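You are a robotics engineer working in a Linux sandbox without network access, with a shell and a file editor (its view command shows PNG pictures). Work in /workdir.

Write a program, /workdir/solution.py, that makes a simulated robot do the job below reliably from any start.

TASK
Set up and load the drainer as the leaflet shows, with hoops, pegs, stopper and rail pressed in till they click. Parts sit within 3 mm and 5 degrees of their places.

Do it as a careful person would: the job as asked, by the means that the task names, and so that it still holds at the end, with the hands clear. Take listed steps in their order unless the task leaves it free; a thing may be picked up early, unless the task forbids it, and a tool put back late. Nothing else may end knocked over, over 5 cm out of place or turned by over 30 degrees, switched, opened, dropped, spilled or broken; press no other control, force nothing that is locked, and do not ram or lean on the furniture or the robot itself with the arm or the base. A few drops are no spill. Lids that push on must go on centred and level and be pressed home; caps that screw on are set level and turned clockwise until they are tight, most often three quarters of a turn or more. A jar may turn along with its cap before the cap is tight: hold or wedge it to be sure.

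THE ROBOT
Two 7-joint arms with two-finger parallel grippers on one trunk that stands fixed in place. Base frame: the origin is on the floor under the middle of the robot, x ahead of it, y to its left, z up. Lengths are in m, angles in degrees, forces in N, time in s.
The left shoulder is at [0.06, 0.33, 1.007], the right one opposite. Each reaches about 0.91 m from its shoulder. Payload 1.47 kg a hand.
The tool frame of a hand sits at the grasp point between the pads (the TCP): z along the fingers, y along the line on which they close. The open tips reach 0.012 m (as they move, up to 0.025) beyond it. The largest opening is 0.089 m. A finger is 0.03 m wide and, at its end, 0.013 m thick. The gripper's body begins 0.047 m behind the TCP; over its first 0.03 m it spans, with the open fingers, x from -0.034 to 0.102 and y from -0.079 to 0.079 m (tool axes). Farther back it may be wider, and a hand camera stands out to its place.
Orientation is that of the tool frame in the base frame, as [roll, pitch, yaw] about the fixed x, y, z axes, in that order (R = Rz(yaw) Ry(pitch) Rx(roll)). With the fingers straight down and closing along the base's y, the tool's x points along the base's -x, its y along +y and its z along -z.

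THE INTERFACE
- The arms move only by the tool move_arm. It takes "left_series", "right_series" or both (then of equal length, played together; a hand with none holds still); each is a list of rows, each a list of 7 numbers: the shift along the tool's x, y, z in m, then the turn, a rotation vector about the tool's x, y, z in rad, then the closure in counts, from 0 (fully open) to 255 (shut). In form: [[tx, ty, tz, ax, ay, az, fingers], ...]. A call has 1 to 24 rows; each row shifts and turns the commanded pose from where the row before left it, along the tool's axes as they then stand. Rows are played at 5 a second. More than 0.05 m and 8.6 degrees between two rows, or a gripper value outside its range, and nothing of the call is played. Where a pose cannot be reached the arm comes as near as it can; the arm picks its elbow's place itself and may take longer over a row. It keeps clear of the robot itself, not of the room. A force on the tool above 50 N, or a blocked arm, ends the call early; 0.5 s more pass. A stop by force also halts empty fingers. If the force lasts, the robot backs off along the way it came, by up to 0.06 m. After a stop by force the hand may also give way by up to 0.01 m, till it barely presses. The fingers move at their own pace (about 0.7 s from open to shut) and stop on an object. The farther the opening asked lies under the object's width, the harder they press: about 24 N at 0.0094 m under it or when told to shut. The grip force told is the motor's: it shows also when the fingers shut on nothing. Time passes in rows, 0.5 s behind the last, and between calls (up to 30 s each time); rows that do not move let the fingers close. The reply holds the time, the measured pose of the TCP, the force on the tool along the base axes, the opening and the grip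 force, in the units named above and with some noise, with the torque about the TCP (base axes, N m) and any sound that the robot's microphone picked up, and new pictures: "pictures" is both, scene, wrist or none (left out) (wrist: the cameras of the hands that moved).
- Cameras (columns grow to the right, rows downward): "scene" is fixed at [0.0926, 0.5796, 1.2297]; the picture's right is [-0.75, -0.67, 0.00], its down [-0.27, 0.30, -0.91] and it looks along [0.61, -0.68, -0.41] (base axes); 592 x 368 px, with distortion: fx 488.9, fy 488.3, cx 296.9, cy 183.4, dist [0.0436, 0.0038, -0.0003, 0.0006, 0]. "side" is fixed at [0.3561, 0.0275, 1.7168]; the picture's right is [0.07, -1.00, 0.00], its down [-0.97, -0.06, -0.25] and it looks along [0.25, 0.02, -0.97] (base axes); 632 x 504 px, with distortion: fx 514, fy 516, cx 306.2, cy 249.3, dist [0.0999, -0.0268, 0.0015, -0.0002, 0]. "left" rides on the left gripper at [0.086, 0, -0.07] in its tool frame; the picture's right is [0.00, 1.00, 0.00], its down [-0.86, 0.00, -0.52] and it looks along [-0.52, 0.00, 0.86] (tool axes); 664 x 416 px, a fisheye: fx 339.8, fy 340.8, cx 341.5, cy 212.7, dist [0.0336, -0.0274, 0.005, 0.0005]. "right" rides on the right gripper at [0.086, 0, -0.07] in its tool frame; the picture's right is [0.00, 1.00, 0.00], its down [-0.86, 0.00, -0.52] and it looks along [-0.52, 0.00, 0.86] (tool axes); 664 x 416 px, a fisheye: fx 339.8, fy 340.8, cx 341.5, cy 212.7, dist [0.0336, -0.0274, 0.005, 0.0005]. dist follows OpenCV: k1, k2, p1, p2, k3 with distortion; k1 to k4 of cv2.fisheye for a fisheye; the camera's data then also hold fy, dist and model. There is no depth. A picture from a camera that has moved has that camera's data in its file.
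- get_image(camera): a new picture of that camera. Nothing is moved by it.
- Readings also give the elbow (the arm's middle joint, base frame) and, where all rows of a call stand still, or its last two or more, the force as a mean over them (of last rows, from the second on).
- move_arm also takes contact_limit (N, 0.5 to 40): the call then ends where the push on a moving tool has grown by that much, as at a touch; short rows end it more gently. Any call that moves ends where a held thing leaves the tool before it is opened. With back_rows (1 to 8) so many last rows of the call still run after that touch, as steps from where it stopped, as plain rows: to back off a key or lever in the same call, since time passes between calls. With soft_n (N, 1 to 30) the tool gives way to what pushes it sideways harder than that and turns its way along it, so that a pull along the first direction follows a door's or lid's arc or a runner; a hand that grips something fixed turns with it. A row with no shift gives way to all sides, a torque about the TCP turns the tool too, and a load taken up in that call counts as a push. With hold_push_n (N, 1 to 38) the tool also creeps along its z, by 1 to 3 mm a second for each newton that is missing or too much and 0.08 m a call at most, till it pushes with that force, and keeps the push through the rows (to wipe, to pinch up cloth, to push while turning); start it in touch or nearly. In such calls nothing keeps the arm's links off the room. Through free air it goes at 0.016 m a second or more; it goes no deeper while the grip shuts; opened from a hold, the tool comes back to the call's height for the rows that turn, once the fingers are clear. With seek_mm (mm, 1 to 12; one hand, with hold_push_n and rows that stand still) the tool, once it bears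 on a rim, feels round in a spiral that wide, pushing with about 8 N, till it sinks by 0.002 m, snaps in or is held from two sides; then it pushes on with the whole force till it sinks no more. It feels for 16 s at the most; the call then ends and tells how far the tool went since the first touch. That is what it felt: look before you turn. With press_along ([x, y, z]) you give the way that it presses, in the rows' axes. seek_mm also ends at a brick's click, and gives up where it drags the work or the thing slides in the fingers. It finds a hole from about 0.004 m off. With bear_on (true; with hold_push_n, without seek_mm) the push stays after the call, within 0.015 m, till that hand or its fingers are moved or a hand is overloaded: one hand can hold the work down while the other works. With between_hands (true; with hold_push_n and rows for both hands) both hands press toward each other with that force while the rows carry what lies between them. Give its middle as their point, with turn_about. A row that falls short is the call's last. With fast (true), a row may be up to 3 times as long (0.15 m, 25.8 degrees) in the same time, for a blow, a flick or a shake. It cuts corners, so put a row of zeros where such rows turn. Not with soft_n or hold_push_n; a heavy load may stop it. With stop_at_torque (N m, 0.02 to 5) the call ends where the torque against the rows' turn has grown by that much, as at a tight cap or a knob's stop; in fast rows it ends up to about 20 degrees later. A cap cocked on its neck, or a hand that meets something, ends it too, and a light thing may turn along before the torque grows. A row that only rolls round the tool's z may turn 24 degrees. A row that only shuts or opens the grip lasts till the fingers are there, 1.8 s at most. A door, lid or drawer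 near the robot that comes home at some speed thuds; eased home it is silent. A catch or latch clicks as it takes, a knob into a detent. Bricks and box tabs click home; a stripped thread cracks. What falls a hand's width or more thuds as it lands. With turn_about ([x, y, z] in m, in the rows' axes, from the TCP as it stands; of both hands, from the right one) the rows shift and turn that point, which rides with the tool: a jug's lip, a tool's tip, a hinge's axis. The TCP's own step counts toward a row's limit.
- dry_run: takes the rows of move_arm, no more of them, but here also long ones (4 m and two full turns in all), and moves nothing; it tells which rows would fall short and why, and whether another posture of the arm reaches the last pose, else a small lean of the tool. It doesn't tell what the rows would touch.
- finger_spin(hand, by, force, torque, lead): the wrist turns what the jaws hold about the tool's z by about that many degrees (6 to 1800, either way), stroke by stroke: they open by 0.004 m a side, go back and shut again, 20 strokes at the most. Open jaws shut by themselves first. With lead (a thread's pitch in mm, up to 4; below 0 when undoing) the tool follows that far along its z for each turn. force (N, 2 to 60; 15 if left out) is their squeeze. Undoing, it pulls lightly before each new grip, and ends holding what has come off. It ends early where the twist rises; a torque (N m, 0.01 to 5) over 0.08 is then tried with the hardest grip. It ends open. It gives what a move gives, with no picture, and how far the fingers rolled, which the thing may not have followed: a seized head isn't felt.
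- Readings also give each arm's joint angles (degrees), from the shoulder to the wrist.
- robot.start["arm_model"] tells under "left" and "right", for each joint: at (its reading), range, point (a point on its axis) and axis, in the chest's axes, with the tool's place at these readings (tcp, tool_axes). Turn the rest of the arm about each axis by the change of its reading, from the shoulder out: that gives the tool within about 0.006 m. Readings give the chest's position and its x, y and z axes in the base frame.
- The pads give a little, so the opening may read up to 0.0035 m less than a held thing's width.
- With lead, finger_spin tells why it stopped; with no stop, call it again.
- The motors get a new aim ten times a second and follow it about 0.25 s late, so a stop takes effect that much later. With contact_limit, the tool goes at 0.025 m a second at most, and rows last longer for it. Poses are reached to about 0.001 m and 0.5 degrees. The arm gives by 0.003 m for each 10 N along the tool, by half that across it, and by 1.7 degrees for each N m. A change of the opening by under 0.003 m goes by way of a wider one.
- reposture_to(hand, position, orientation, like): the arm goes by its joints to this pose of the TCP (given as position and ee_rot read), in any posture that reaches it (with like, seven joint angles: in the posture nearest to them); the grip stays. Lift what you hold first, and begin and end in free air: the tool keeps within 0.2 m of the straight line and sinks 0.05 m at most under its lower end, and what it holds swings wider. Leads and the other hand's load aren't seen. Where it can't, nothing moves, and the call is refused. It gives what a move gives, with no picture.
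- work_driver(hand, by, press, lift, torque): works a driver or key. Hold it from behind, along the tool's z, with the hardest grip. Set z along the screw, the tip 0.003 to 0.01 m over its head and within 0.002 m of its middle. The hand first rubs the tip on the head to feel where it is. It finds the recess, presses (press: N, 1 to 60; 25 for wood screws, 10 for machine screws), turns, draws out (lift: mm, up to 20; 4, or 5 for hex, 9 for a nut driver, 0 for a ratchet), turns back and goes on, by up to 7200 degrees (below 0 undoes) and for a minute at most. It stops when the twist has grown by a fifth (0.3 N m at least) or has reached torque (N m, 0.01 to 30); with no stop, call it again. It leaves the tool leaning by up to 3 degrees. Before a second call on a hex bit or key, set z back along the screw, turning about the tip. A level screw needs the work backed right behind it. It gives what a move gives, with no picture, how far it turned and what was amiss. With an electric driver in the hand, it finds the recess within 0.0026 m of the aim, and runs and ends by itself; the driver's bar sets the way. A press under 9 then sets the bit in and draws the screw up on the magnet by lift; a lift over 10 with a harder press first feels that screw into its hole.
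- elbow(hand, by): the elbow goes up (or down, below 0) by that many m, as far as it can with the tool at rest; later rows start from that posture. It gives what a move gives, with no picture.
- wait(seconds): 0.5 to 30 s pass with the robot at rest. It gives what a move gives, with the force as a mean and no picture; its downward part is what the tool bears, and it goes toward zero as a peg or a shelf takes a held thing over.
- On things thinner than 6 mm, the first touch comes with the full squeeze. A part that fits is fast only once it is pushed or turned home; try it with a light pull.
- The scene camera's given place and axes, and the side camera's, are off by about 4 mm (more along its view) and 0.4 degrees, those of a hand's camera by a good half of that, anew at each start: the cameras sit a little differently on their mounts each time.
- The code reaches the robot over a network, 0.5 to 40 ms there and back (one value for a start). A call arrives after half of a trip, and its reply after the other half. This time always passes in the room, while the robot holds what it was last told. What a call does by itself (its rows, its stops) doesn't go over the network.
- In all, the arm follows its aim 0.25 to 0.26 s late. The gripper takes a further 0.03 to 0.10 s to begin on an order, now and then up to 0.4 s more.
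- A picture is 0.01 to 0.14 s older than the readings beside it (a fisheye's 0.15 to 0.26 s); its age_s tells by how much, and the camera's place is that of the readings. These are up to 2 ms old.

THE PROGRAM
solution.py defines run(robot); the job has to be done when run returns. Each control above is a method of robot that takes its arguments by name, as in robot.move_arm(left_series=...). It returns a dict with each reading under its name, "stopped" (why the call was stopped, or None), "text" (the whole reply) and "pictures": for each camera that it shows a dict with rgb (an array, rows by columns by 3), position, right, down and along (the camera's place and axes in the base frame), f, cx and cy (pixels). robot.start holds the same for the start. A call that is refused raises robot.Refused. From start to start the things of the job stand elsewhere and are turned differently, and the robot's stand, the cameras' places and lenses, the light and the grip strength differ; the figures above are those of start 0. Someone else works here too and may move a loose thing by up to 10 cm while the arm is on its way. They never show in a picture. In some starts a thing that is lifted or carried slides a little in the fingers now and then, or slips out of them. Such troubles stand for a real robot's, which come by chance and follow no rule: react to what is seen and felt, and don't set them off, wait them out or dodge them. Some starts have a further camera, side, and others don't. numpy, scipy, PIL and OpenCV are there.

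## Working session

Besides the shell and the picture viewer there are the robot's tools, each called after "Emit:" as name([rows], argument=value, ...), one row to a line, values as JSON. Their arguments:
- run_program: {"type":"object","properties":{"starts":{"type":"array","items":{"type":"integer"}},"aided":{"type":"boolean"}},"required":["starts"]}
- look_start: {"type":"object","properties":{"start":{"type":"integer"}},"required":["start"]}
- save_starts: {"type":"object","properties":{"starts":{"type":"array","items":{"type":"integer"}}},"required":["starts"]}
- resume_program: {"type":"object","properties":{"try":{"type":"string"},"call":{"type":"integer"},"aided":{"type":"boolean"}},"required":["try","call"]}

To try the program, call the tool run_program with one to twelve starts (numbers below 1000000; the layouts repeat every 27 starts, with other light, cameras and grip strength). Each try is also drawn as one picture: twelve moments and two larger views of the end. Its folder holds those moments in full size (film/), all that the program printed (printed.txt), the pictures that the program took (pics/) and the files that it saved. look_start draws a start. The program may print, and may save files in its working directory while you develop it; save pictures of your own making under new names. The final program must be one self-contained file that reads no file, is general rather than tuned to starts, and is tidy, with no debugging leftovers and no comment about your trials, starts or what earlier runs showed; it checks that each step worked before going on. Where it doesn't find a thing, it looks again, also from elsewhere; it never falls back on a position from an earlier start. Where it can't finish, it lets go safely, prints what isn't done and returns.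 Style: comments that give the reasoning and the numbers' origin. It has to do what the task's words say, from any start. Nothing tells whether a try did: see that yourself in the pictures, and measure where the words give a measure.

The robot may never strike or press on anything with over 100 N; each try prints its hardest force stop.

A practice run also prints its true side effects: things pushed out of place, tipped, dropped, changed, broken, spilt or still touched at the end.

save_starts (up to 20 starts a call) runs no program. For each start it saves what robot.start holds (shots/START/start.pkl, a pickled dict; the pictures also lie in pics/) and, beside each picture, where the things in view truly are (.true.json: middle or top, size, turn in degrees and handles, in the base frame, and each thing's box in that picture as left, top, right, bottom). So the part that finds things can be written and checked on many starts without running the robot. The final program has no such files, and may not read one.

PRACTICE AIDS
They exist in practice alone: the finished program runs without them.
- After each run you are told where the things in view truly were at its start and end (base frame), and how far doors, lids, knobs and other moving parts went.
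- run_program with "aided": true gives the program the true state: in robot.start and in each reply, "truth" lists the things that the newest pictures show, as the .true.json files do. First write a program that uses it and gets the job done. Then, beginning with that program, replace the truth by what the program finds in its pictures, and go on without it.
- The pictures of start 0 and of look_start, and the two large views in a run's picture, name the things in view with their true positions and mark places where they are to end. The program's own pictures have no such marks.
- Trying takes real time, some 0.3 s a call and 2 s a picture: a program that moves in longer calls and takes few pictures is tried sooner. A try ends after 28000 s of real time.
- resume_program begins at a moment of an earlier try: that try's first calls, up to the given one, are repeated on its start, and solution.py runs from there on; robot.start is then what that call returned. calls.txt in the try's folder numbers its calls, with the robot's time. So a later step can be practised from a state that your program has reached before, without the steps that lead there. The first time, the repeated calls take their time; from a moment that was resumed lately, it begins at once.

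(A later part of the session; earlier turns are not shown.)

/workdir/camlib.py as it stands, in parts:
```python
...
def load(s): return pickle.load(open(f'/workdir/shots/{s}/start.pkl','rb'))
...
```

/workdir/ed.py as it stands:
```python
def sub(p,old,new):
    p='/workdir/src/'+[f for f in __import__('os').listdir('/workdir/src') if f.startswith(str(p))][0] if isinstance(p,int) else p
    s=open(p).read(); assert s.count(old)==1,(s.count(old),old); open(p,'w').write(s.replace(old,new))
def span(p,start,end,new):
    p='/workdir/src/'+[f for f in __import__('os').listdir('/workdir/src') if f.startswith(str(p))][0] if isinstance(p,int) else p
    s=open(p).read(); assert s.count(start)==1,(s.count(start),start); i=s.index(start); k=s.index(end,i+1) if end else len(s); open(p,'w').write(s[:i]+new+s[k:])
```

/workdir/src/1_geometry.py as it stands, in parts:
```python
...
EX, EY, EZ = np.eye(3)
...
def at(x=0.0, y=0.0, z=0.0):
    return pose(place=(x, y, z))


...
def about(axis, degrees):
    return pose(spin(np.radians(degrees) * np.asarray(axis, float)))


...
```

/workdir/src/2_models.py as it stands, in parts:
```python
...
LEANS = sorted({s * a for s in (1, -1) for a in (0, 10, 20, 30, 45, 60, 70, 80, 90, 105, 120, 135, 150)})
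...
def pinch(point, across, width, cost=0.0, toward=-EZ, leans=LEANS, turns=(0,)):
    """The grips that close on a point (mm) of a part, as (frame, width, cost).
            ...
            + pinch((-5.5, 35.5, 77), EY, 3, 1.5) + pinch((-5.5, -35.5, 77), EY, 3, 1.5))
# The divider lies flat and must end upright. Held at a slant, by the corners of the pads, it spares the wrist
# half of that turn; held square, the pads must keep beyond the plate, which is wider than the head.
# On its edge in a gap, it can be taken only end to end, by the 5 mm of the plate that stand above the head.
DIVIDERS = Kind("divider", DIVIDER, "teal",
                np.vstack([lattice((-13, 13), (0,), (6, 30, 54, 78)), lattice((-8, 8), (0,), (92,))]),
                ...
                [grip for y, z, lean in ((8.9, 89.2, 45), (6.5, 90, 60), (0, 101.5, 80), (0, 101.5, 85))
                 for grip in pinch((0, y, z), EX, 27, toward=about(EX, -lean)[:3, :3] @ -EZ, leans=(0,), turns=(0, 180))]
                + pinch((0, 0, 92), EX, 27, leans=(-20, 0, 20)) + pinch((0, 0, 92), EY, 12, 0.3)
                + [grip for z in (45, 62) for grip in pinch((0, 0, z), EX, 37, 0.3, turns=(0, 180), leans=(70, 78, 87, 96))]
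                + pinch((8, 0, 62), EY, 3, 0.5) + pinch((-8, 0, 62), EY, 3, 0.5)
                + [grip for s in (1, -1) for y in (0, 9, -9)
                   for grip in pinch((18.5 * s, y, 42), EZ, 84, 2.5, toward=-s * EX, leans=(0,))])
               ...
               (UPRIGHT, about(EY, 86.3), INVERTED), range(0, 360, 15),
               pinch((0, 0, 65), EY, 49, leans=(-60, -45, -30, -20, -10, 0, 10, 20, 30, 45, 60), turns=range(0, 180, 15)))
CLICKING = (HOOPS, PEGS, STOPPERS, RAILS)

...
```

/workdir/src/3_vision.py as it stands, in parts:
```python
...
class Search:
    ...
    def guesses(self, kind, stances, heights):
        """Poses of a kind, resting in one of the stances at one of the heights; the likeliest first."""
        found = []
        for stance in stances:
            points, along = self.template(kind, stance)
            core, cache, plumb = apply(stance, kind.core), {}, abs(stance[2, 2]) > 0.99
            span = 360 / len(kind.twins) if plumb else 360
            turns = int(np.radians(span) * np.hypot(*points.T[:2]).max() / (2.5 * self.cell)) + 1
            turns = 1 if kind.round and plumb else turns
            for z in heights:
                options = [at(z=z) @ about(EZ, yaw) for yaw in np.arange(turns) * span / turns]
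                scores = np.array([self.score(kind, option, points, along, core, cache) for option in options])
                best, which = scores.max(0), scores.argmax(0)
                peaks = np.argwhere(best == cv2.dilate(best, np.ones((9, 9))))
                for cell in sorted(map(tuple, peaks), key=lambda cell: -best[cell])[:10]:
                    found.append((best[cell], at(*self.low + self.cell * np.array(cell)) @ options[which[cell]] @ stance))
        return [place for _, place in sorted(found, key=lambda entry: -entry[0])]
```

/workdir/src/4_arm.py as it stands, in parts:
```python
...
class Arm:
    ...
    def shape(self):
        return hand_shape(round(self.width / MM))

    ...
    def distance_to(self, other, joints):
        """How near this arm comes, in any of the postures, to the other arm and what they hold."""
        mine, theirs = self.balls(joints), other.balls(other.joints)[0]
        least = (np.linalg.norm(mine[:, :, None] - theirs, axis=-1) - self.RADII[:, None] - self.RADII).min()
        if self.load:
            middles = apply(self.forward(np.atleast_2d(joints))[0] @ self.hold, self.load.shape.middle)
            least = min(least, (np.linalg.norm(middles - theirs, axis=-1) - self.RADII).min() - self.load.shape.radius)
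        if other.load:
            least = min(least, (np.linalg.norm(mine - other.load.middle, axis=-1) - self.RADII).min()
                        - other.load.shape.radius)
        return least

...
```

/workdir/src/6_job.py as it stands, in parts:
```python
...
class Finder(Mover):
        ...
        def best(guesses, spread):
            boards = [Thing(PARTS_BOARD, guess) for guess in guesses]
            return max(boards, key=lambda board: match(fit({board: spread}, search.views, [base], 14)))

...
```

```bash
cd /workdir && cat > e6.py <<'E'
from ed import *
sub(2, '''# The divider lies flat and must end upright. Held at a slant, by the corners of the pads, it spares the wrist
# half of that turn; held square, the pads must keep beyond the plate, which is wider than the head.
# On its edge in a gap, it can be taken only end to end, by the 5 mm of the plate that stand above the head.
''', '''# The divider lies flat and must end upright. Held at a slant, by the corners of the pads, it spares the wrist
# half of that turn; held square, the pads must keep beyond the plate, which is wider than the head.
# On its edge in a gap, it can be taken only end to end, by the 5 mm of the plate that stand above the head.
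''')
sub(2, '''                 for grip in pinch((0, y, z), EX, 27, toward=about(EX, -lean)[:3, :3] @ -EZ, leans=(0,), turns=(0, 180))]
''', '''                 for grip in pinch((0, y, z), EX, 27, 0, about(EX, -lean)[:3, :3] @ -EZ, leans=(0,), turns=(0, 180))]
''')
sub(2, '''                + [grip for z in (45, 62) for grip in pinch((0, 0, z), EX, 37, 0.3, turns=(0, 180), leans=(70, 78, 87, 96))]
''', '''                + [grip for z in (45, 62)
                   for grip in pinch((0, 0, z), EX, 37, 0.3, leans=(70, 78, 87, 96), turns=(0, 180))]
''')
sub(2, '''               pinch((0, 0, 65), EY, 49, leans=(-60, -45, -30, -20, -10, 0, 10, 20, 30, 45, 60), turns=range(0, 180, 15)))
''', '''               pinch((0, 0, 65), EY, 49, leans=[lean for lean in LEANS if abs(lean) <= 60], turns=range(0, 180, 15)))
''')
sub(3, '''                    found.append((best[cell], at(*self.low + self.cell * np.array(cell)) @ options[which[cell]] @ stance))
''', '''                    spot = at(*self.low + self.cell * np.array(cell))
                    found.append((best[cell], spot @ options[which[cell]] @ stance))
''')
sub(4, '''            least = min(least, (np.linalg.norm(middles - theirs, axis=-1) - self.RADII).min() - self.load.shape.radius)
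''', '''            least = min(least, (np.linalg.norm(middles - theirs, axis=-1) - self.RADII).min() - self.load.shape.radius)
''')
E
python3 e6.py; for f in src/4_arm.py src/5_moves.py src/6_job.py; do awk -v f=$f 'length>120{print f":"FNR": "$0}' $f; done; cat runs/0[345]*/printed.txt | grep "does not sit\|made out\|nowhere\|will not" | sort | uniq -c
```

```text
src/4_arm.py:140:         reply = self.robot.move_arm(**{self.side + "_series": [[*row, self.closure] for row in rows.tolist()]}, **options)
src/4_arm.py:202:         if apart(self.aim, self.pose)[1] > 0.5:     # more than the arm's own error: a stop under load has left it turned
src/5_moves.py:81:         """For each part that clicks, how unlikely it is that a hand has just pushed it, itself or through loose things."""
src/5_moves.py:138:                 return self.route(arm, start, joints, goal, posture, hand, load, hold, more) if lift and more != slants else None
src/5_moves.py:262:                 tried = any(apart(tool, other)[0] < 0.01 and abs(tool[:3, 1] @ other[:3, 1]) > 0.93 for other in self.blocked)
src/5_moves.py:272:             for aside, (depth, shallow), (narrow, spare) in itertools.product(kind.asides, DEPTHS, enumerate(SPARE_TO_TAKE)):
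src/5_moves.py:286:                 if approach is not None and self.carriage(arm, tool, first, thing, choice.hold, width, goal, last, lift):
src/5_moves.py:298:         if way and arm.follow(np.concatenate([line(above, final), line(final, hover_over(final))]), way[1][-1]) is not None:
src/5_moves.py:314:                 way = self.carriage(arm, arm.pose, arm.joints, arm.load, arm.hold, arm.width, goals[k], postures[k, seed], lift)
src/5_moves.py:361:             total = costs[i] + 7 * (1 - np.mean(sight.shows(points, blockers) * (0.6 + 0.4 * sight.shows(behind, alike))))
src/6_job.py:97:         if thing.kind is SAUCERS:   # turned round about its rim it looks much the same, but its foot is in the rack's wall
src/6_job.py:117:         things = itertools.islice(filter(self.is_free, (Thing(kind, guess) for guess in guesses)), count + len(self.hints[kind]))
src/6_job.py:136:             found += self.candidates(kind, coarse, kind.askew(), (-10, 2, 14, 30), 30, (doubt(6, 8), 18), (doubt(2, 3), 8))
src/6_job.py:288:                     ((1, 0.4, 0.3), (0.3, 1.5, 1.5)), sag=tipped(0.5, -2.3), slant=tipped(-3.5, 12)) for x in (-95, -65)]
src/6_job.py:345:             raise Trouble(f"the hand {'met something on its way to' if hindered else 'did not close well on'} the {thing.kind.name}")
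src/6_job.py:347:         arm.take(thing, shifted(grip.hold, (inverse(arm.pose) @ tool)[:3, 3] * (1, 0, 1)))   # the pads centre it along y
src/6_job.py:386:         lever, (play, twist) = thing.middle - pads[:3, 3], {SAUCERS: (0.7, 0.7), DIVIDERS: (0.3, 1.2)}.get(thing.kind, (0.01, 0.01))
src/6_job.py:468:         """Bring the held thing to the end of its entry, aside of it the way it fits tightest; tells whether it is there."""
src/6_job.py:472:         nose = apply(arm.hold, np.array([0, 0, 72 * MM * (step.kind is CUPS)]))    # its foot, or the lip of the cup's hook
src/6_job.py:537:             return np.array([self.goal_of(step)[0] @ twin @ at(0, 55 * MM, 108 * MM + tip_reach(5 * MM)) @ about(EZ, turn) @ DOWN
src/6_job.py:615:         loose = [t for t in loose if t.misfit(self.goal_of(step)[0])[0] < 0.02] or loose    # one that is there goes first
src/6_job.py:631:         later = dict.fromkeys(s.kind for s in self.steps[self.steps.index(step):] if not (s.clicks or s.kind is step.kind))
      1 cup: the rail does not sit in its place
      3 glass: the glass does not sit in its place
      3 hoop: the hoop will not go into its place
      1 rail: the rail does not sit in its place
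      6 rail: the rail will not click where it stands
      5 rail: the rail will not go into its place
      3 saucer: the saucer does not sit in its place
      1 stopper: the stopper will not go into its place
```

```bash
cd /workdir && ls && wc -l src/*.py && awk 'length>120{print FILENAME":"FNR": "$0}' src/*.py
```

```text
ba.py
camlib.py
dbg.py
dev.py
e1.py
e10.py
e11.py
e12.py
e13.py
e14.py
e2.py
e3.py
e4.py
e5.py
e6.py
e7.py
e8.py
e9.py
ed.py
kin.py
lg.sh
lib0.py
meas.py
mk.py
mont.py
mounts.pkl
o1.txt
o2.txt
p1.py
p2.py
p3.py
p4.py
p5.py
p6.py
p7.py
pics
post.txt
rep.py
runs
sa0.txt
sa1.txt
sb0.txt
sb1.txt
shots
sim.py
simall.sh
simall.txt
simall_old.txt
simtwo.sh
solution.py
src
src_bak_ctx
src_bak_ctx2
src_bak_ctx3
src_bak_ctx4
src_bak_ctx5
src_bak_ctx6
src_bak_ctx7
src_bak_ctx8
src_bak_ctx9
start0
t1.py
t10.py
t11.py
t12.py
t13.py
t14.py
t15.py
t16.py
t17.py
t18.py
t19.py
t2.py
t20.py
t21.py
t22.py
t23.py
t24.py
t25.py
t26.py
t27.py
t28.py
t29.py
t3.py
t30.py
t31.py
t32.py
t33.py
t34.py
t35.py
t36.py
t37.py
t38.py
t39.py
t4.py
t40.py
t41.py
t42.py
t43.py
t44.py
t45.py
t46.py
t47.py
t48.py
t49.py
t5.py
t50.pkl
t50.py
t51.py
t52.py
t53.py
t54.py
t55.py
t56.py
t57.py
t58.py
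t59.py
t6.py
t60.py
t61.py
t62.py
t63.py
t64.py
t65.py
t66.py
t67.py
t68.py
t69.py
t7.py
t70.py
t71.py
t72.py
t73.py
t74.py
t75.py
t8.py
t80.py
t81.py
t82.py
t83.py
t9.py
v
x1.py
x10.py
x11.py
x12.py
x13.py
x2.py
x3.py
x4.py
x5.py
x6.py
x7.py
x8.py
x9.py
x90.py
x91.py
x92.py
   254 src/1_geometry.py
   241 src/2_models.py
   295 src/3_vision.py
   237 src/4_arm.py
   384 src/5_moves.py
   766 src/6_job.py
  2177 total
src/4_arm.py:140:         reply = self.robot.move_arm(**{self.side + "_series": [[*row, self.closure] for row in rows.tolist()]}, **options)
src/4_arm.py:202:         if apart(self.aim, self.pose)[1] > 0.5:     # more than the arm's own error: a stop under load has left it turned
src/5_moves.py:81:         """For each part that clicks, how unlikely it is that a hand has just pushed it, itself or through loose things."""
src/5_moves.py:138:                 return self.route(arm, start, joints, goal, posture, hand, load, hold, more) if lift and more != slants else None
src/5_moves.py:262:                 tried = any(apart(tool, other)[0] < 0.01 and abs(tool[:3, 1] @ other[:3, 1]) > 0.93 for other in self.blocked)
src/5_moves.py:272:             for aside, (depth, shallow), (narrow, spare) in itertools.product(kind.asides, DEPTHS, enumerate(SPARE_TO_TAKE)):
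src/5_moves.py:286:                 if approach is not None and self.carriage(arm, tool, first, thing, choice.hold, width, goal, last, lift):
src/5_moves.py:298:         if way and arm.follow(np.concatenate([line(above, final), line(final, hover_over(final))]), way[1][-1]) is not None:
src/5_moves.py:314:                 way = self.carriage(arm, arm.pose, arm.joints, arm.load, arm.hold, arm.width, goals[k], postures[k, seed], lift)
src/5_moves.py:361:             total = costs[i] + 7 * (1 - np.mean(sight.shows(points, blockers) * (0.6 + 0.4 * sight.shows(behind, alike))))
src/6_job.py:97:         if thing.kind is SAUCERS:   # turned round about its rim it looks much the same, but its foot is in the rack's wall
src/6_job.py:117:         things = itertools.islice(filter(self.is_free, (Thing(kind, guess) for guess in guesses)), count + len(self.hints[kind]))
src/6_job.py:136:             found += self.candidates(kind, coarse, kind.askew(), (-10, 2, 14, 30), 30, (doubt(6, 8), 18), (doubt(2, 3), 8))
src/6_job.py:288:                     ((1, 0.4, 0.3), (0.3, 1.5, 1.5)), sag=tipped(0.5, -2.3), slant=tipped(-3.5, 12)) for x in (-95, -65)]
src/6_job.py:345:             raise Trouble(f"the hand {'met something on its way to' if hindered else 'did not close well on'} the {thing.kind.name}")
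src/6_job.py:347:         arm.take(thing, shifted(grip.hold, (inverse(arm.pose) @ tool)[:3, 3] * (1, 0, 1)))   # the pads centre it along y
src/6_job.py:386:         lever, (play, twist) = thing.middle - pads[:3, 3], {SAUCERS: (0.7, 0.7), DIVIDERS: (0.3, 1.2)}.get(thing.kind, (0.01, 0.01))
src/6_job.py:468:         """Bring the held thing to the end of its entry, aside of it the way it fits tightest; tells whether it is there."""
src/6_job.py:472:         nose = apply(arm.hold, np.array([0, 0, 72 * MM * (step.kind is CUPS)]))    # its foot, or the lip of the cup's hook
src/6_job.py:537:             return np.array([self.goal_of(step)[0] @ twin @ at(0, 55 * MM, 108 * MM + tip_reach(5 * MM)) @ about(EZ, turn) @ DOWN
src/6_job.py:615:         loose = [t for t in loose if t.misfit(self.goal_of(step)[0])[0] < 0.02] or loose    # one that is there goes first
src/6_job.py:631:         later = dict.fromkeys(s.kind for s in self.steps[self.steps.index(step):] if not (s.clicks or s.kind is step.kind))
```

```bash
cd /workdir && cat src/6_job.py
```

```text
# ---------------------------------------------------------------- finding things

# Where the left camera stands, the point on the table that it looks at, and
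# the heading of its picture's top; mirrored for the right. The headings differ
# so that an error in a camera's mount cannot pass for a shift of the base.
SURVEY = [((0.53, 0.10, 1.05), (0.66, 0.04), -140), ((0.75, 0.04, 1.05), (0.68, 0.02), -60),
          ((0.79, 0.27, 1.04), (0.72, 0.23), 0), ((0.60, 0.38, 1.06), (0.65, 0.28), 60)]
# Tall things first: once known, they explain what they hide and what looks like the others.
PARTS = [(SAUCERS, 2), (GLASSES, 2), (RAILS, 1), (HOOPS, 3), (CUPS, 1), (PEGS, 2), (DIVIDERS, 1), (STOPPERS, 1)]
GOOD_MATCH = 0.5            # a part in its true pose gets 0.6 to 0.9; its look-alikes seldom get 0.5
SURE_MATCH = 0.8
RESTING = doubt((3, 3, 1), (1, 1, 3)), 8    # how far off a guess is for a thing that stands square
LEVEL = 0.01                # the doubt in the tilt of what lies flat on the table
PEG_TURNED = at(z=57.7 * MM) @ about(EX, 180)
SAUCER_TURNED = at(z=14 * MM) @ about(EX, 180)
CUP_TURNED = at(x=-11 * MM) @ about(EZ, 180)    # its body is then in the same place


class Finder(Mover):
    """Finds the things, and keeps track of them."""

    def __init__(self, robot):
        super().__init__(robot)
        self.hints = collections.defaultdict(list)      # kind -> poses that every search tries as well

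    def all_of(self, kind):
        return [thing for thing in self.things if thing.kind is kind]

    def survey(self):
        """Find the base, calibrate both cameras on it, then find the board and the parts."""
        start = [View(self.robot.start["pictures"][arm.side]["rgb"], arm, self.hands()) for arm in self.arms]
        views = []
        for shift in (0, -0.08):
            for arm, side in zip(self.arms, (1, -1)):
                for eye, target, heading in SURVEY:
                    camera = aimed(np.add(eye, (shift, 0, -shift)) * (1, side, 1),
                                   (target[0], target[1] * side, 0.75), heading * side)
                    tool = camera @ inverse(arm.mount)
                    postures, strains = arm.postures(tool)
                    if self.get_to(arm, tool, postures[np.argmin(strains + effort(postures, arm.joints))]):
                        views += self.look(arm)
            if self.calibrate(start, views):
                break
        else:
            raise Trouble("the base and the parts board are nowhere to be seen")
        self.hints[SAUCERS] = [rack @ turn for rack in self.racks() for turn in (UPRIGHT, SAUCER_TURNED)]
        corners = apply(self.board.pose, BOARD.corners)
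        search = Search(views, corners.min(0) - 0.06, corners.max(0) + 0.06, 2 * MM)
        for kind, count in PARTS:
            self.admit(self.candidates(kind, search, kind.stances[:1], (0, -BOARD_THICKNESS), count + 6, RESTING),
                       views, count)
        for kind, count in PARTS:
            for _ in range(count - len(self.all_of(kind))):
                # Not as it is usually laid out: have a closer look where its colour and edges are likeliest.
                guesses = search.guesses(kind, kind.stances, self.board.pose[2:3, 3])
                likeliest = next(filter(self.is_free, (Thing(kind, guess) for guess in guesses)), self.board)
                self.seek(kind, likeliest.middle)

    def calibrate(self, start, views):
        """The base is large and rich in edges, so it shows how the cameras really sit."""
        search, mounts = Search(views, (0.4, -0.6), (0.95, 0.6), 5 * MM), [arm.mount for arm in self.arms]
        for guess in search.guesses(TRAY, TRAY.stances, np.arange(0.70, 0.81, 0.01))[:5]:
            base = Thing(TRAY, guess)
            fit({base: doubt(6, (LEVEL, LEVEL, 2))}, views, [], 14)
            for window in (12, 5):
                found = fit({base: doubt(3, (LEVEL, LEVEL, 1))}, start + views, [], window, self.arms)
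            if match(found) > 0.6:
                self.board = self.find_board(search, base)
                self.things, self.room = [base, self.board], [Thing(SURROUNDINGS, self.board.pose)]
                return True
            for arm, mount in zip(self.arms, mounts):
                arm.mount = mount
        return False

    def find_board(self, search, base):
        """Its holders stand in a row, so a fit may settle beside the truth: it is tried shifted along the row too."""
        def best(guesses, spread):
            boards = [Thing(PARTS_BOARD, guess) for guess in guesses]
            return max(boards, key=lambda board: match(fit({board: spread}, search.views, [base], 14)))

        guesses = search.guesses(PARTS_BOARD, [UPRIGHT], [base.pose[2, 3]])
        board = best(guesses[:3], doubt((5, 5, 0.05), (LEVEL, LEVEL, 1.5)))
        for shifts in (range(-30, 31, 10), [0]):
            board = best([board.pose @ at(x=shift * MM) for shift in shifts],
                         doubt((5, 1, 0.05), (LEVEL, LEVEL, 0.2), board.pose[:3, :3]))
        return board

    def racks(self):
        """The poses of a saucer that stands in one of the board's racks."""
        return self.board.pose @ pose(place=lattice(SAUCER_RACKS, (60,), (0,)) * MM) @ SAUCERS.stances[0]

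    def is_free(self, thing):
        """Whether a pose is possible: not inside the board, nor in or on the very spot of a known thing."""
        core, slab = thing.kind.core, np.array([*BOARD_HALF, 100]) * MM
        if thing.kind is SAUCERS:   # turned round about its rim it looks much the same, but its foot is in the rack's wall
            core = np.vstack([core, lattice((0,), (0,), range(14)) * MM])
        corners = apply(inverse(self.board.pose) @ thing.pose, thing.shape.corners)
        return not (inside(corners, 5 * MM - slab, slab * (1, 1, 0) - 5 * MM).any()
                    or any(t.shape.nearest(apply(inverse(t.pose) @ thing.pose, core), MM) < -1.4 * MM
                           or t.kind is thing.kind and np.linalg.norm(t.middle - thing.middle) < 10 * MM
                           for t in self.things))

    def merit(self, thing, views, *stages):
        """Fit a guess, in stages of (doubt, window); tells how well edges and colour bear it out, or 0."""
        for spread, window in stages:
            found = fit({thing: spread}, views, self.things, window)
        colour = tint(thing, views, self.things)
        pale = colour < (0.12 if thing.kind is SAUCERS else 0.24)       # a saucer's only colour is a thin blue rim
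        faint = match(found) * length(found) < GOOD_MATCH * (length(found) + 2)     # two readings fit anywhere
        return 0 if pale or faint or not self.is_free(thing) else match(found) * np.sqrt(colour)

    def candidates(self, kind, search, stances, heights, count, *stages):
        """The likeliest things of a kind in a search, fitted: (merit, thing). Heights are mm above the board."""
        guesses = self.hints[kind] + search.guesses(kind, stances, self.board.pose[2, 3] + np.array(heights) * MM)
        things = itertools.islice(filter(self.is_free, (Thing(kind, guess) for guess in guesses)), count + len(self.hints[kind]))
        found = [(self.merit(thing, search.views, *stages), thing) for thing in things]
        turned = [Thing(kind, thing.pose @ CUP_TURNED) for merit, thing in found if merit and kind is CUPS]
        return found + [(self.merit(thing, search.views, *stages), thing) for thing in turned]

    def admit(self, candidates, views, count):
        """Add up to count of the candidates to what is known, the best first; gives them."""
        added = []
        for merit, thing in sorted(candidates, key=lambda candidate: -candidate[0]):
            if merit and len(added) < count and self.merit(thing, views, (doubt(0.7, 0.7), 4)):
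                added.append(thing)
                self.things.append(thing)
        return added

    def identify(self, kind, views, spot):
        """Look for a thing in the views of a spot, however it may lie or lean; gives it, or None."""
        fine, coarse = (Search(views, spot - 0.15, spot + 0.15, cell) for cell in (2 * MM, 4 * MM))
        found = self.candidates(kind, fine, kind.stances, (-BOARD_THICKNESS, 0, FLOOR), 8, RESTING, (doubt(2, 3), 6))
        if max((merit for merit, _ in found), default=0) < 0.62:
            found += self.candidates(kind, coarse, kind.askew(), (-10, 2, 14, 30), 30, (doubt(6, 8), 18), (doubt(2, 3), 8))
        return (self.admit(found, views, 1) or [None])[0]

    def look_round(self, spot, count=3):
        """Pictures of a spot on the table from different sides, by the hands that are free."""
        points = spot + lattice((-0.07, 0, 0.07), (-0.07, 0, 0.07), (0,))
        points[:, 2] = self.board.pose[2, 3] + 0.03
        views, free = [], [arm for arm in self.arms if not arm.load]
        for _ in range(count):
            for arm in free:        # open fingers hide less
                if gaps(hand_shape(89), arm.pose[None], self.obstacles(), 0.02)[0] >= 0.02:
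                    arm.jaws(1)
            arm = self.face(free, points, None, unlike(views, spot))
            views += self.look(arm) if arm else []
        return views

    def seek(self, kind, *likely):
        """Look for a thing: at the likely spots, then all along the board. Gives it, or None."""
        spots = apply(self.board.pose, lattice((0.27, 0, -0.27), (0.06, -0.08), (0,)))
        for spot in [*likely, *sorted(spots, key=lambda spot: sum(np.linalg.norm(spot - near) for near in likely))]:
            thing = self.identify(kind, self.look_round(spot), spot)
            if thing:
                return thing
        return None

    def put(self, thing, place):
        """Give a thing a new pose; what it holds goes along."""
        for part in [part for part, holder in self.holders.items() if holder is thing]:
            self.put(part, place @ inverse(thing.pose) @ part.pose)
        thing.pose = place

    def confirm(self, thing, views, guesses):
        """Refit a thing from each guess (pose, doubt, window); tells whether the views bear one out.

        The likeliest guess comes first. A bolder one can always be bent to fit
        a little better, so it has to win by a clear margin: two readings at least.
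        """
        first, best, needed = thing.pose, None, 0
        for thing.pose, spread, window in guesses:
            expected = length(traces([thing], views, self.things))
            found = fit({thing: spread}, views, self.things, window)
            score = match(found) + 0.2 * tint(thing, views, self.things)
            if length(found) > 0.6 * expected and score > needed:
                needed = score + max(0.04, 2 / length(found))
                best = thing.pose if match(found) > GOOD_MATCH else best
                if match(found) > SURE_MATCH:
                    break
        thing.pose = first
        if best is not None:
            self.put(thing, best)
        return best is not None

    def still_there(self, thing, views):
        """Whether a thing rests about where it is thought to."""
        if thing.kind is TRAY:
            spreads = doubt((1.5, 1.5, 0.1), (LEVEL, LEVEL, 1)), doubt((6, 6, 0.1), (LEVEL, LEVEL, 4))
        else:
            spreads = doubt((1, 1, 0.4), (0.5, 0.5, 1.5)), doubt((5, 5, 1.5), (3, 3, 6))
        known = thing.pose
        guesses = [(known, spreads[0], 8), (known, spreads[1], 24)]
        if thing in self.shaken:        # unclicked, it can lean by 7 degrees in its socket
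            plumb = pose(spin(swing(known[:3, 2], EZ)) @ known[:3, :3], known[:3, 3])
            guesses += [(plumb @ about(EY, lean), doubt(1, 2), 12) for lean in (-7, 0, 7)]
        return self.confirm(thing, views, guesses)

    def find_again(self, thing, *likely):
        """Look for a thing that is not where it should be."""
        parts = [part for part in self.holders if part is not thing and self.root(part) is thing]
        self.things = [t for t in self.things if t is not thing and t not in parts]
        self.holders.pop(thing, None)
        self.hints[thing.kind].append(thing.pose)
        found = self.seek(thing.kind, thing.middle, *likely)
        self.hints[thing.kind].pop()
        if found:
            self.put(thing, found.pose)
            self.things[self.things.index(found)] = thing
            self.things += parts

    def root(self, thing):
        return self.root(self.holders[thing]) if thing in self.holders else thing

    def audit(self, views, but):
        """Make sure that no loose thing in full view has been moved by someone else."""
        for thing in list(self.things):
            if thing in (but, self.board) or thing in self.holders:
                continue
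            found = traces([thing], views, self.things)
            if length(found) > 10 and match(found) < 0.25 and not self.still_there(thing, views):
                self.find_again(thing)
                raise Trouble(f"the {thing.kind.name} was not where it had been")


# ---------------------------------------------------------------- the job

SEATED = 4 * MM     # nearer its seat than this, a part is in; on a rim it is 8 mm or more above
SHALLOW = 2.5 * MM  # a grip less deep than this is no deeper than the error in its height


class Step:
    """One part to be put in its place.

    place is its pose in the frame of its holder, whose axes serve for the rest.
    entry lists the offsets (mm) by which it gets there: at the first it is
    measured, well clear of everything, and from the last it goes straight down.
    tight is the axis along which it has the least room. Once it is in, it
    settles by sag and can lie off by play (mm along, degrees about the axes).
    It enters turned by slant and is let go `drop` mm above its seat.
    """

    def __init__(self, kind, holder, place, entry, play=(0.4, 0.4), tight=EX, sag=np.eye(4), slant=np.eye(4), drop=0):
        self.kind, self.holder, self.place, self.clicks = kind, holder, place, kind in CLICKING
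        self.entry, self.play, self.tight, self.sag = np.array(entry) * MM, play, tight, sag
        self.slant, self.drop, self.part = slant, drop * MM, None
        self.failures = self.detours = 0


def descent(top, bottom, x=0.0):
    """Offsets on the way straight down, enough of them for the arm to learn its lag by."""
    return [(x, 0, z) for z in np.linspace(top, bottom, 6)]


def on_floor(spot):
    return at(*np.array([*spot, FLOOR]) * MM)


def socket(kind, spot, depth):
    return Step(kind, TRAY, on_floor(spot), descent(depth + 16, depth + 3))


def tipped(forward, degrees):
    """A standing saucer with its lower edge so many mm, and its top so many degrees, toward its hollow side."""
    return at(57 * MM, 0, (14 + forward) * MM) @ about(EY, degrees) @ at(-57 * MM, 0, -14 * MM)


def leaflet():
    """The leaflet's steps 2 to 9; step 1 is the base as it stands."""
    return ([socket(HOOPS, slot, 12) for slot in HOOP_SLOTS]
            + [socket(PEGS, spot, 12) for spot in PEG_SOCKETS]
< truncated lines 274-483 >
... than this would turn it between the pads.
            arm.command(np.zeros((5, 6)), hold_push_n=4, seek_mm=3, press_along=(-arm.pose[2, :3]).tolist())
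        return self.height_left(arm, step) < SEATED

    def sink(self, arm, step, height, force):
        """Let the held thing down to a height above its seat; gives the height that it has then."""
        way = (height - self.height_left(arm, step)) * self.goal_of(step)[1][:, 2]
        arm.play(line(arm.aim, shifted(arm.aim, way), 0.03), contact_limit=force)
        return self.height_left(arm, step)

    def hang(self, arm, step):
        """Let the cup down to a millimetre above the bar: to bear on it would pry at the rail."""
        height = self.sink(arm, step, 0.9 * MM, 3)
        if 1.6 * MM < height < SEATED:
            height = self.sink(arm, step, 1.0 * MM, 3)
        return height < SEATED

    def slide_in(self, arm, step):
        """Set the divider 10 mm into its groove, which takes it from there: a hand that guided it on would pry too."""
        return self.sink(arm, step, step.drop, 2) < 72 * MM

    def tilt_in(self, arm, step):
        """Right the saucer just above the ledges, and stand it on them."""
        upright = arm.load.twin_of(self.goal_of(step)[0] @ tipped(0.5, 2)) @ inverse(arm.hold)
        if not arm.feel(shifted(upright, 3 * MM * EZ)):
            arm.play(line(arm.aim, shifted(upright, -6 * MM * EZ), 1.2 * MM), contact_limit=2)
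        return self.height_left(arm, step) < SEATED

    def press(self, arm):
        """Press the held part home, unless it has clicked already. It takes 8 to 10 N, and slips at 18."""
        if arm.load not in self.fast:
            arm.play(line(arm.aim, shifted(arm.aim, -0.028 * EZ), 2.5 * MM), contact_limit=13)

    def click_again(self, arm, step, tool):
        """Grip a part that stands unclicked in its socket, press it and let go, till it stays clicked.

        A part that is held under strain does not click, or pops loose as the fingers open.
        """
        for _ in range(6):
            if step.part in self.fast:
                return
            arm.feel(tool)
            arm.steady(tool, np.eye(3) / (0.5 * MM, 0.5 * MM, 2 * MM))
            arm.jaws(0)
            arm.take(step.part, inverse(arm.pose) @ step.part.twin_of(self.goal_of(step)[0]))
            self.press(arm)
            arm.let_go(arm.width + SPARE_TO_LEAVE)

    def reseat(self, step):
        """Click the rail home again, whatever hangs on it, by the top of a post.

        The fingers keep 3 mm from the cup, and open wide enough for a post that leans by 16 mm.
        """
        def grips():
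            return np.array([self.goal_of(step)[0] @ twin @ at(0, 55 * MM, 108 * MM + tip_reach(5 * MM)) @ about(EZ, turn) @ DOWN
                             for twin in RAILS.twins for turn in (90, -90)])

        choices = [(strain, arm, k, posture) for arm in self.arms for k, grip in enumerate(grips())
                   for posture, strain in zip(*arm.postures(hover_over(grip)))]
        _, arm, k, posture = min(choices, key=lambda choice: choice[0])
        self.travel(arm, hover_over(grips()[k]), posture)
        arm.jaws(0.05)
        self.find_base(self.look(arm))
        self.click_again(arm, step, grips()[k])
        self.leave(arm)
        if step.part in self.shaken:
            step.part = None
            raise Trouble("the rail will not click where it stands")
        self.put(step.part, self.goal_of(step)[0])
        self.review()

    def set_down(self, arm, step):
        """Set the held thing down in the place over which it is, and check it."""
        lower = {CUPS: self.hang, DIVIDERS: self.slide_in, SAUCERS: self.tilt_in}.get(step.kind, self.land)
        for aside in (0,) if step.clicks else (0, 0.7, -0.7, 0, 1.3, -1.3):    # a socket is felt for anyway
            views = self.show(arm, step.kind is DIVIDERS)
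            if not self.find_in_hand(arm, views):
                raise Trouble(f"the {step.kind.name} cannot be made out in the hand")
            self.check_holders(step, views)
            above, clicked = arm.pose, self.fast
            if self.aim(arm, step, aside * MM) and clicked <= self.fast and lower(arm, step) and clicked <= self.fast:
                break
            arm.move(line(arm.aim, shifted(arm.aim, (above - arm.aim)[2, 3] * EZ), 0.03))
            arm.move(line(arm.aim, above, 0.01))
            if clicked - self.fast:
                raise Trouble(f"the {step.kind.name} has unclicked a part")
        else:
            raise Trouble(f"the {step.kind.name} will not go into its place")
        seated = shifted(arm.pose, (arm.load.twin_of(self.goal_of(step)[0]) - arm.load.pose)[:3, 3] * (1, 1, 0))
        if step.clicks:
            self.press(arm)
        step.part, self.holders[arm.load] = arm.load, self.holder_of(step)
        arm.let_go(arm.width + SPARE_TO_LEAVE)
        if step.clicks:
            self.click_again(arm, step, seated)
        self.leave(arm)
        views = self.look(*self.arms)
        if step.part in self.shaken:
            if step.kind is PEGS:       # its ends look alike, but only its foot clicks
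                del self.holders[step.part]
                step.part.pose = step.part.pose @ PEG_TURNED
            raise Trouble(f"the {step.kind.name} has not clicked")
        if clicked - self.fast:
            raise Trouble("a part has come unclicked")
        self.check_holders(step, views)
        self.check(step, views)

    def free_places(self, thing, count):
        """Poses in which a thing can rest on the board with the most room round it. A saucer needs its rack."""
        if thing.kind is SAUCERS:
            return np.array([rack @ twin for rack in self.racks() for twin in SAUCERS.twins if not any(
                t is not thing and np.linalg.norm(t.middle - apply(rack, SAUCER.middle)) < 0.03 for t in self.things)])
        spots = self.board.pose @ pose(place=lattice(np.arange(-0.26, 0.27, 0.02), np.arange(-0.08, 0.03, 0.02), (0,)))
        points = np.vstack([apply(t.pose, t.shape.points) for t in self.things if t is not thing])
        points = points[points[:, 2] > self.board.pose[2, 3] + 3 * MM]
        room = np.array([np.linalg.norm(points[:, :2] - spot[:2, 3], axis=1).min() for spot in spots])
        places = []
        for _ in range(count):
            spot = spots[np.argmax(room)]
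            room[apart(spots, spot)[0] < 0.08] = 0
            stances = thing.kind.stances[:1 if thing.kind in (CUPS, GLASSES) else 2]
            places += [spot @ about(EZ, heading) @ stance for stance in stances
                       for heading in range(0, 1 if thing.kind.round and stance[2, 2] > 0.9 else 360, 30)]
        places, others = np.array(places), [t for t in self.obstacles(thing)]
        return places[gaps(thing.shape, shifted(places, 5 * MM * EZ), others, 4 * MM) >= 4 * MM]

    def pick_up(self, step):
        """Take the part for a step in a grip that will do for its place; gives the arm, if it holds it."""
        taken = [other.part for other in self.steps if other is not step]
        loose = [t for t in self.all_of(step.kind) if t not in taken] or [self.seek(step.kind)]
        if not loose[0]:
            raise Trouble(f"no {step.kind.name} is to be seen")
        loose = [t for t in loose if t.misfit(self.goal_of(step)[0])[0] < 0.02] or loose    # one that is there goes first
        thing, grip = min(((thing, self.plan(thing, *self.ends_of(step))) for thing in loose),
                          key=lambda choice: choice[1].cost if choice[1] else np.inf)
        # The very tips of the fingers hold a thing well enough to shift it, but may lose it as it is turned upright.
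        risky = grip and grip.depth < SHALLOW and thing.pose[2, 2] < 0.7
        if (not grip or risky and step.detours < 2) and self.turn_round(thing, step):
            step.detours += 1
            return None
        if not grip:
            self.make_room(thing)
            raise Trouble(f"no grip on the {thing.kind.name} was within reach")
        self.fetch(thing, grip)
        return grip.arm

    def in_the_way(self, step):
        """What later steps have put on or against the place of this one, in their order."""
        later = dict.fromkeys(s.kind for s in self.steps[self.steps.index(step):] if not (s.clicks or s.kind is step.kind))
        pile = [Thing(step.kind, self.goal_of(step)[0])]
        for thing in [t for kind in later for t in self.all_of(kind) if t in self.holders]:
            if gaps(thing.shape, thing.pose[None], pile, 0.012)[0] < 0.012:
                pile.append(thing)
        return pile[1:]

    def take_away(self, thing):
        """Take a loaded part off the drainer again. An unclicked part leans under it, so both are found anew."""
        views = self.look_round(thing.middle, 2)
        for part in [*self.shaken, *(t for t in self.all_of(CUPS) if t in self.holders), thing]:
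            self.still_there(part, views)
        if not self.move_aside(thing, self.free_places(thing, 3)):
            self.make_room(thing)
            raise Trouble(f"no grip on the {thing.kind.name} was within reach")

    def do(self, step):
        """One try at a step."""
        arm, pile = next((arm for arm in self.arms if arm.load), None), self.in_the_way(step)
        if arm and (pile or step.part or arm.load.kind is not step.kind):
            self.lay_down(arm, self.free_places(arm.load, 3))
        elif step.part and step.kind is RAILS:
            self.reseat(step)
        elif pile:
            self.take_away(pile[-1])
        elif arm := arm or self.pick_up(step):
            self.carry(arm, *self.ends_of(step))
            self.set_down(arm, step)

    def turn_round(self, thing, step):
        """No single grip serves both ends: lay the thing down so that one does."""
        places, lies, extra = self.free_places(thing, 2), thing.pose, []
        for thing.pose in places:
            onward = self.plan(thing, *self.ends_of(step))
            extra.append(onward.cost if onward else np.inf)
        thing.pose, extra = lies, np.array(extra)
        good = extra < extra.min(initial=np.inf) + 2
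        return self.move_aside(thing, places[good], extra[good])

    def move_aside(self, thing, places, extra=0.0):
        """Carry a thing to one of the places; tells whether a grip for that was within reach."""
        grip = len(places) and self.plan(thing, places, self.lift_for(thing), extra)
        if grip:
            self.fetch(thing, grip)
            self.lay_down(grip.arm, places)
        return bool(grip)

    def make_room(self, thing):
        """No grip reaches a thing. Move its nearest loose neighbour away; failing that, make sure of how it lies."""
        if thing.kind.round:        # its grips are tried at other angles next time
            thing.pose = thing.pose @ about(EZ, 11)
        near = {t: gaps(t.shape, t.pose[None], [thing], 0.1)[0] for t in self.things
                if t.kind in (CUPS, DIVIDERS, STOPPERS, GLASSES) and t is not thing and t not in self.holders}
        near = sorted((t for t in near if near[t] < 0.1), key=near.get)
        if not any(self.move_aside(t, self.free_places(t, 3)) for t in near) and thing not in self.holders:
            self.find_again(thing)

    def lift_for(self, thing):
        """How far above the board a carry ends; a saucer must clear its 65 mm rack."""
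        return (0.085 if thing.kind is SAUCERS else 0.025) * EZ

    def lay_down(self, arm, places):
        """Put the held thing on the board, in the easiest of the places."""
        thing, lift = arm.load, self.lift_for(arm.load)
        place = self.carry(arm, places, lift)
        self.find_in_hand(arm, self.show(arm))
        for aside in (0, 0.8, -0.8, 1.6, -1.6):     # a rack is only 2 mm wider than a saucer
            final = shifted(thing.twin_of(place) @ inverse(arm.hold), aside * MM * self.board.pose[:3, 0])
            arm.move(line(arm.aim, shifted(arm.aim, (shifted(final, lift) - arm.aim)[2, 3] * EZ)))
            arm.steady(shifted(final, lift - 0.012 * EZ), np.eye(3) / (0.6 * MM, 0.6 * MM, 2 * MM))
            if not arm.feel(shifted(final, 6 * MM * EZ)):
                arm.play(line(arm.aim, shifted(final, -0.01 * EZ), 1.5 * MM), contact_limit=2.5)
            if (arm.pose - final)[2, 3] < 0.012:
                break
        arm.let_go(arm.width + SPARE_TO_LEAVE)
        self.leave(arm)

    def recover(self, patience):
        """Find what a hand has lost, and lay down what it has held through more troubles than patience."""
        for arm in self.arms:
            thing = arm.load
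            if thing and arm.has_lost_it():
                arm.load = None
                arm.play(line(arm.aim, shifted(arm.aim, 0.05 * EZ)))
                self.find_again(thing, arm.taken_from)
                if thing.kind is PEGS and thing.pose[:3, 2] @ (thing.middle - arm.taken_from + 0.03 * EZ) < 0:
                    thing.pose = thing.pose @ PEG_TURNED        # it topples away from where its foot was
            elif thing and arm.troubles > patience:
                self.lay_down(arm, self.free_places(thing, 3))

    def next_step(self):
        """The first step whose part is not, or no longer, in its place.

        Of the parts that may be unclicked, one that is free goes first: if it is the culprit, it clears the others.
        """
        for step in self.steps:
            if step.part not in self.holders:
                step.part = None
        waiting = [step for step in self.steps if not step.part or step.part in self.shaken]
        free = (step for step in waiting if step.part and waiting[0].part and not self.in_the_way(step))
        return next(itertools.chain(free, waiting), None)

    def work(self):
        self.survey()
        for _ in range(6 * len(self.steps)):
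            step = self.next_step()
            self.setbacks = step.failures if step else 0
            if self.setbacks > 9:
                return
            try:
                self.recover(1)
                if not step:
                    return self.review()
                self.do(step)
            except Exception as trouble:    # a refused call or a fit that breaks down also calls for a new try
                print(f"{step.kind.name if step else 'review'}: {trouble}")
                if step:
                    step.failures += 1
                for arm in self.arms:
                    arm.troubles += 1

    def finish(self):
        self.recover(-1)
        for arm in self.arms:
            self.park(arm)


def run(robot):
    job = Job(robot)
    for stage in (job.work, job.finish):
        try:
            stage()
        except Exception as trouble:
            print(trouble)
    undone = [step.kind.name for step in job.steps if step.part not in job.holders or step.part in job.shaken]
    print("Not done: " + ", ".join(undone) if undone else "The drainer is set up and loaded.")
```

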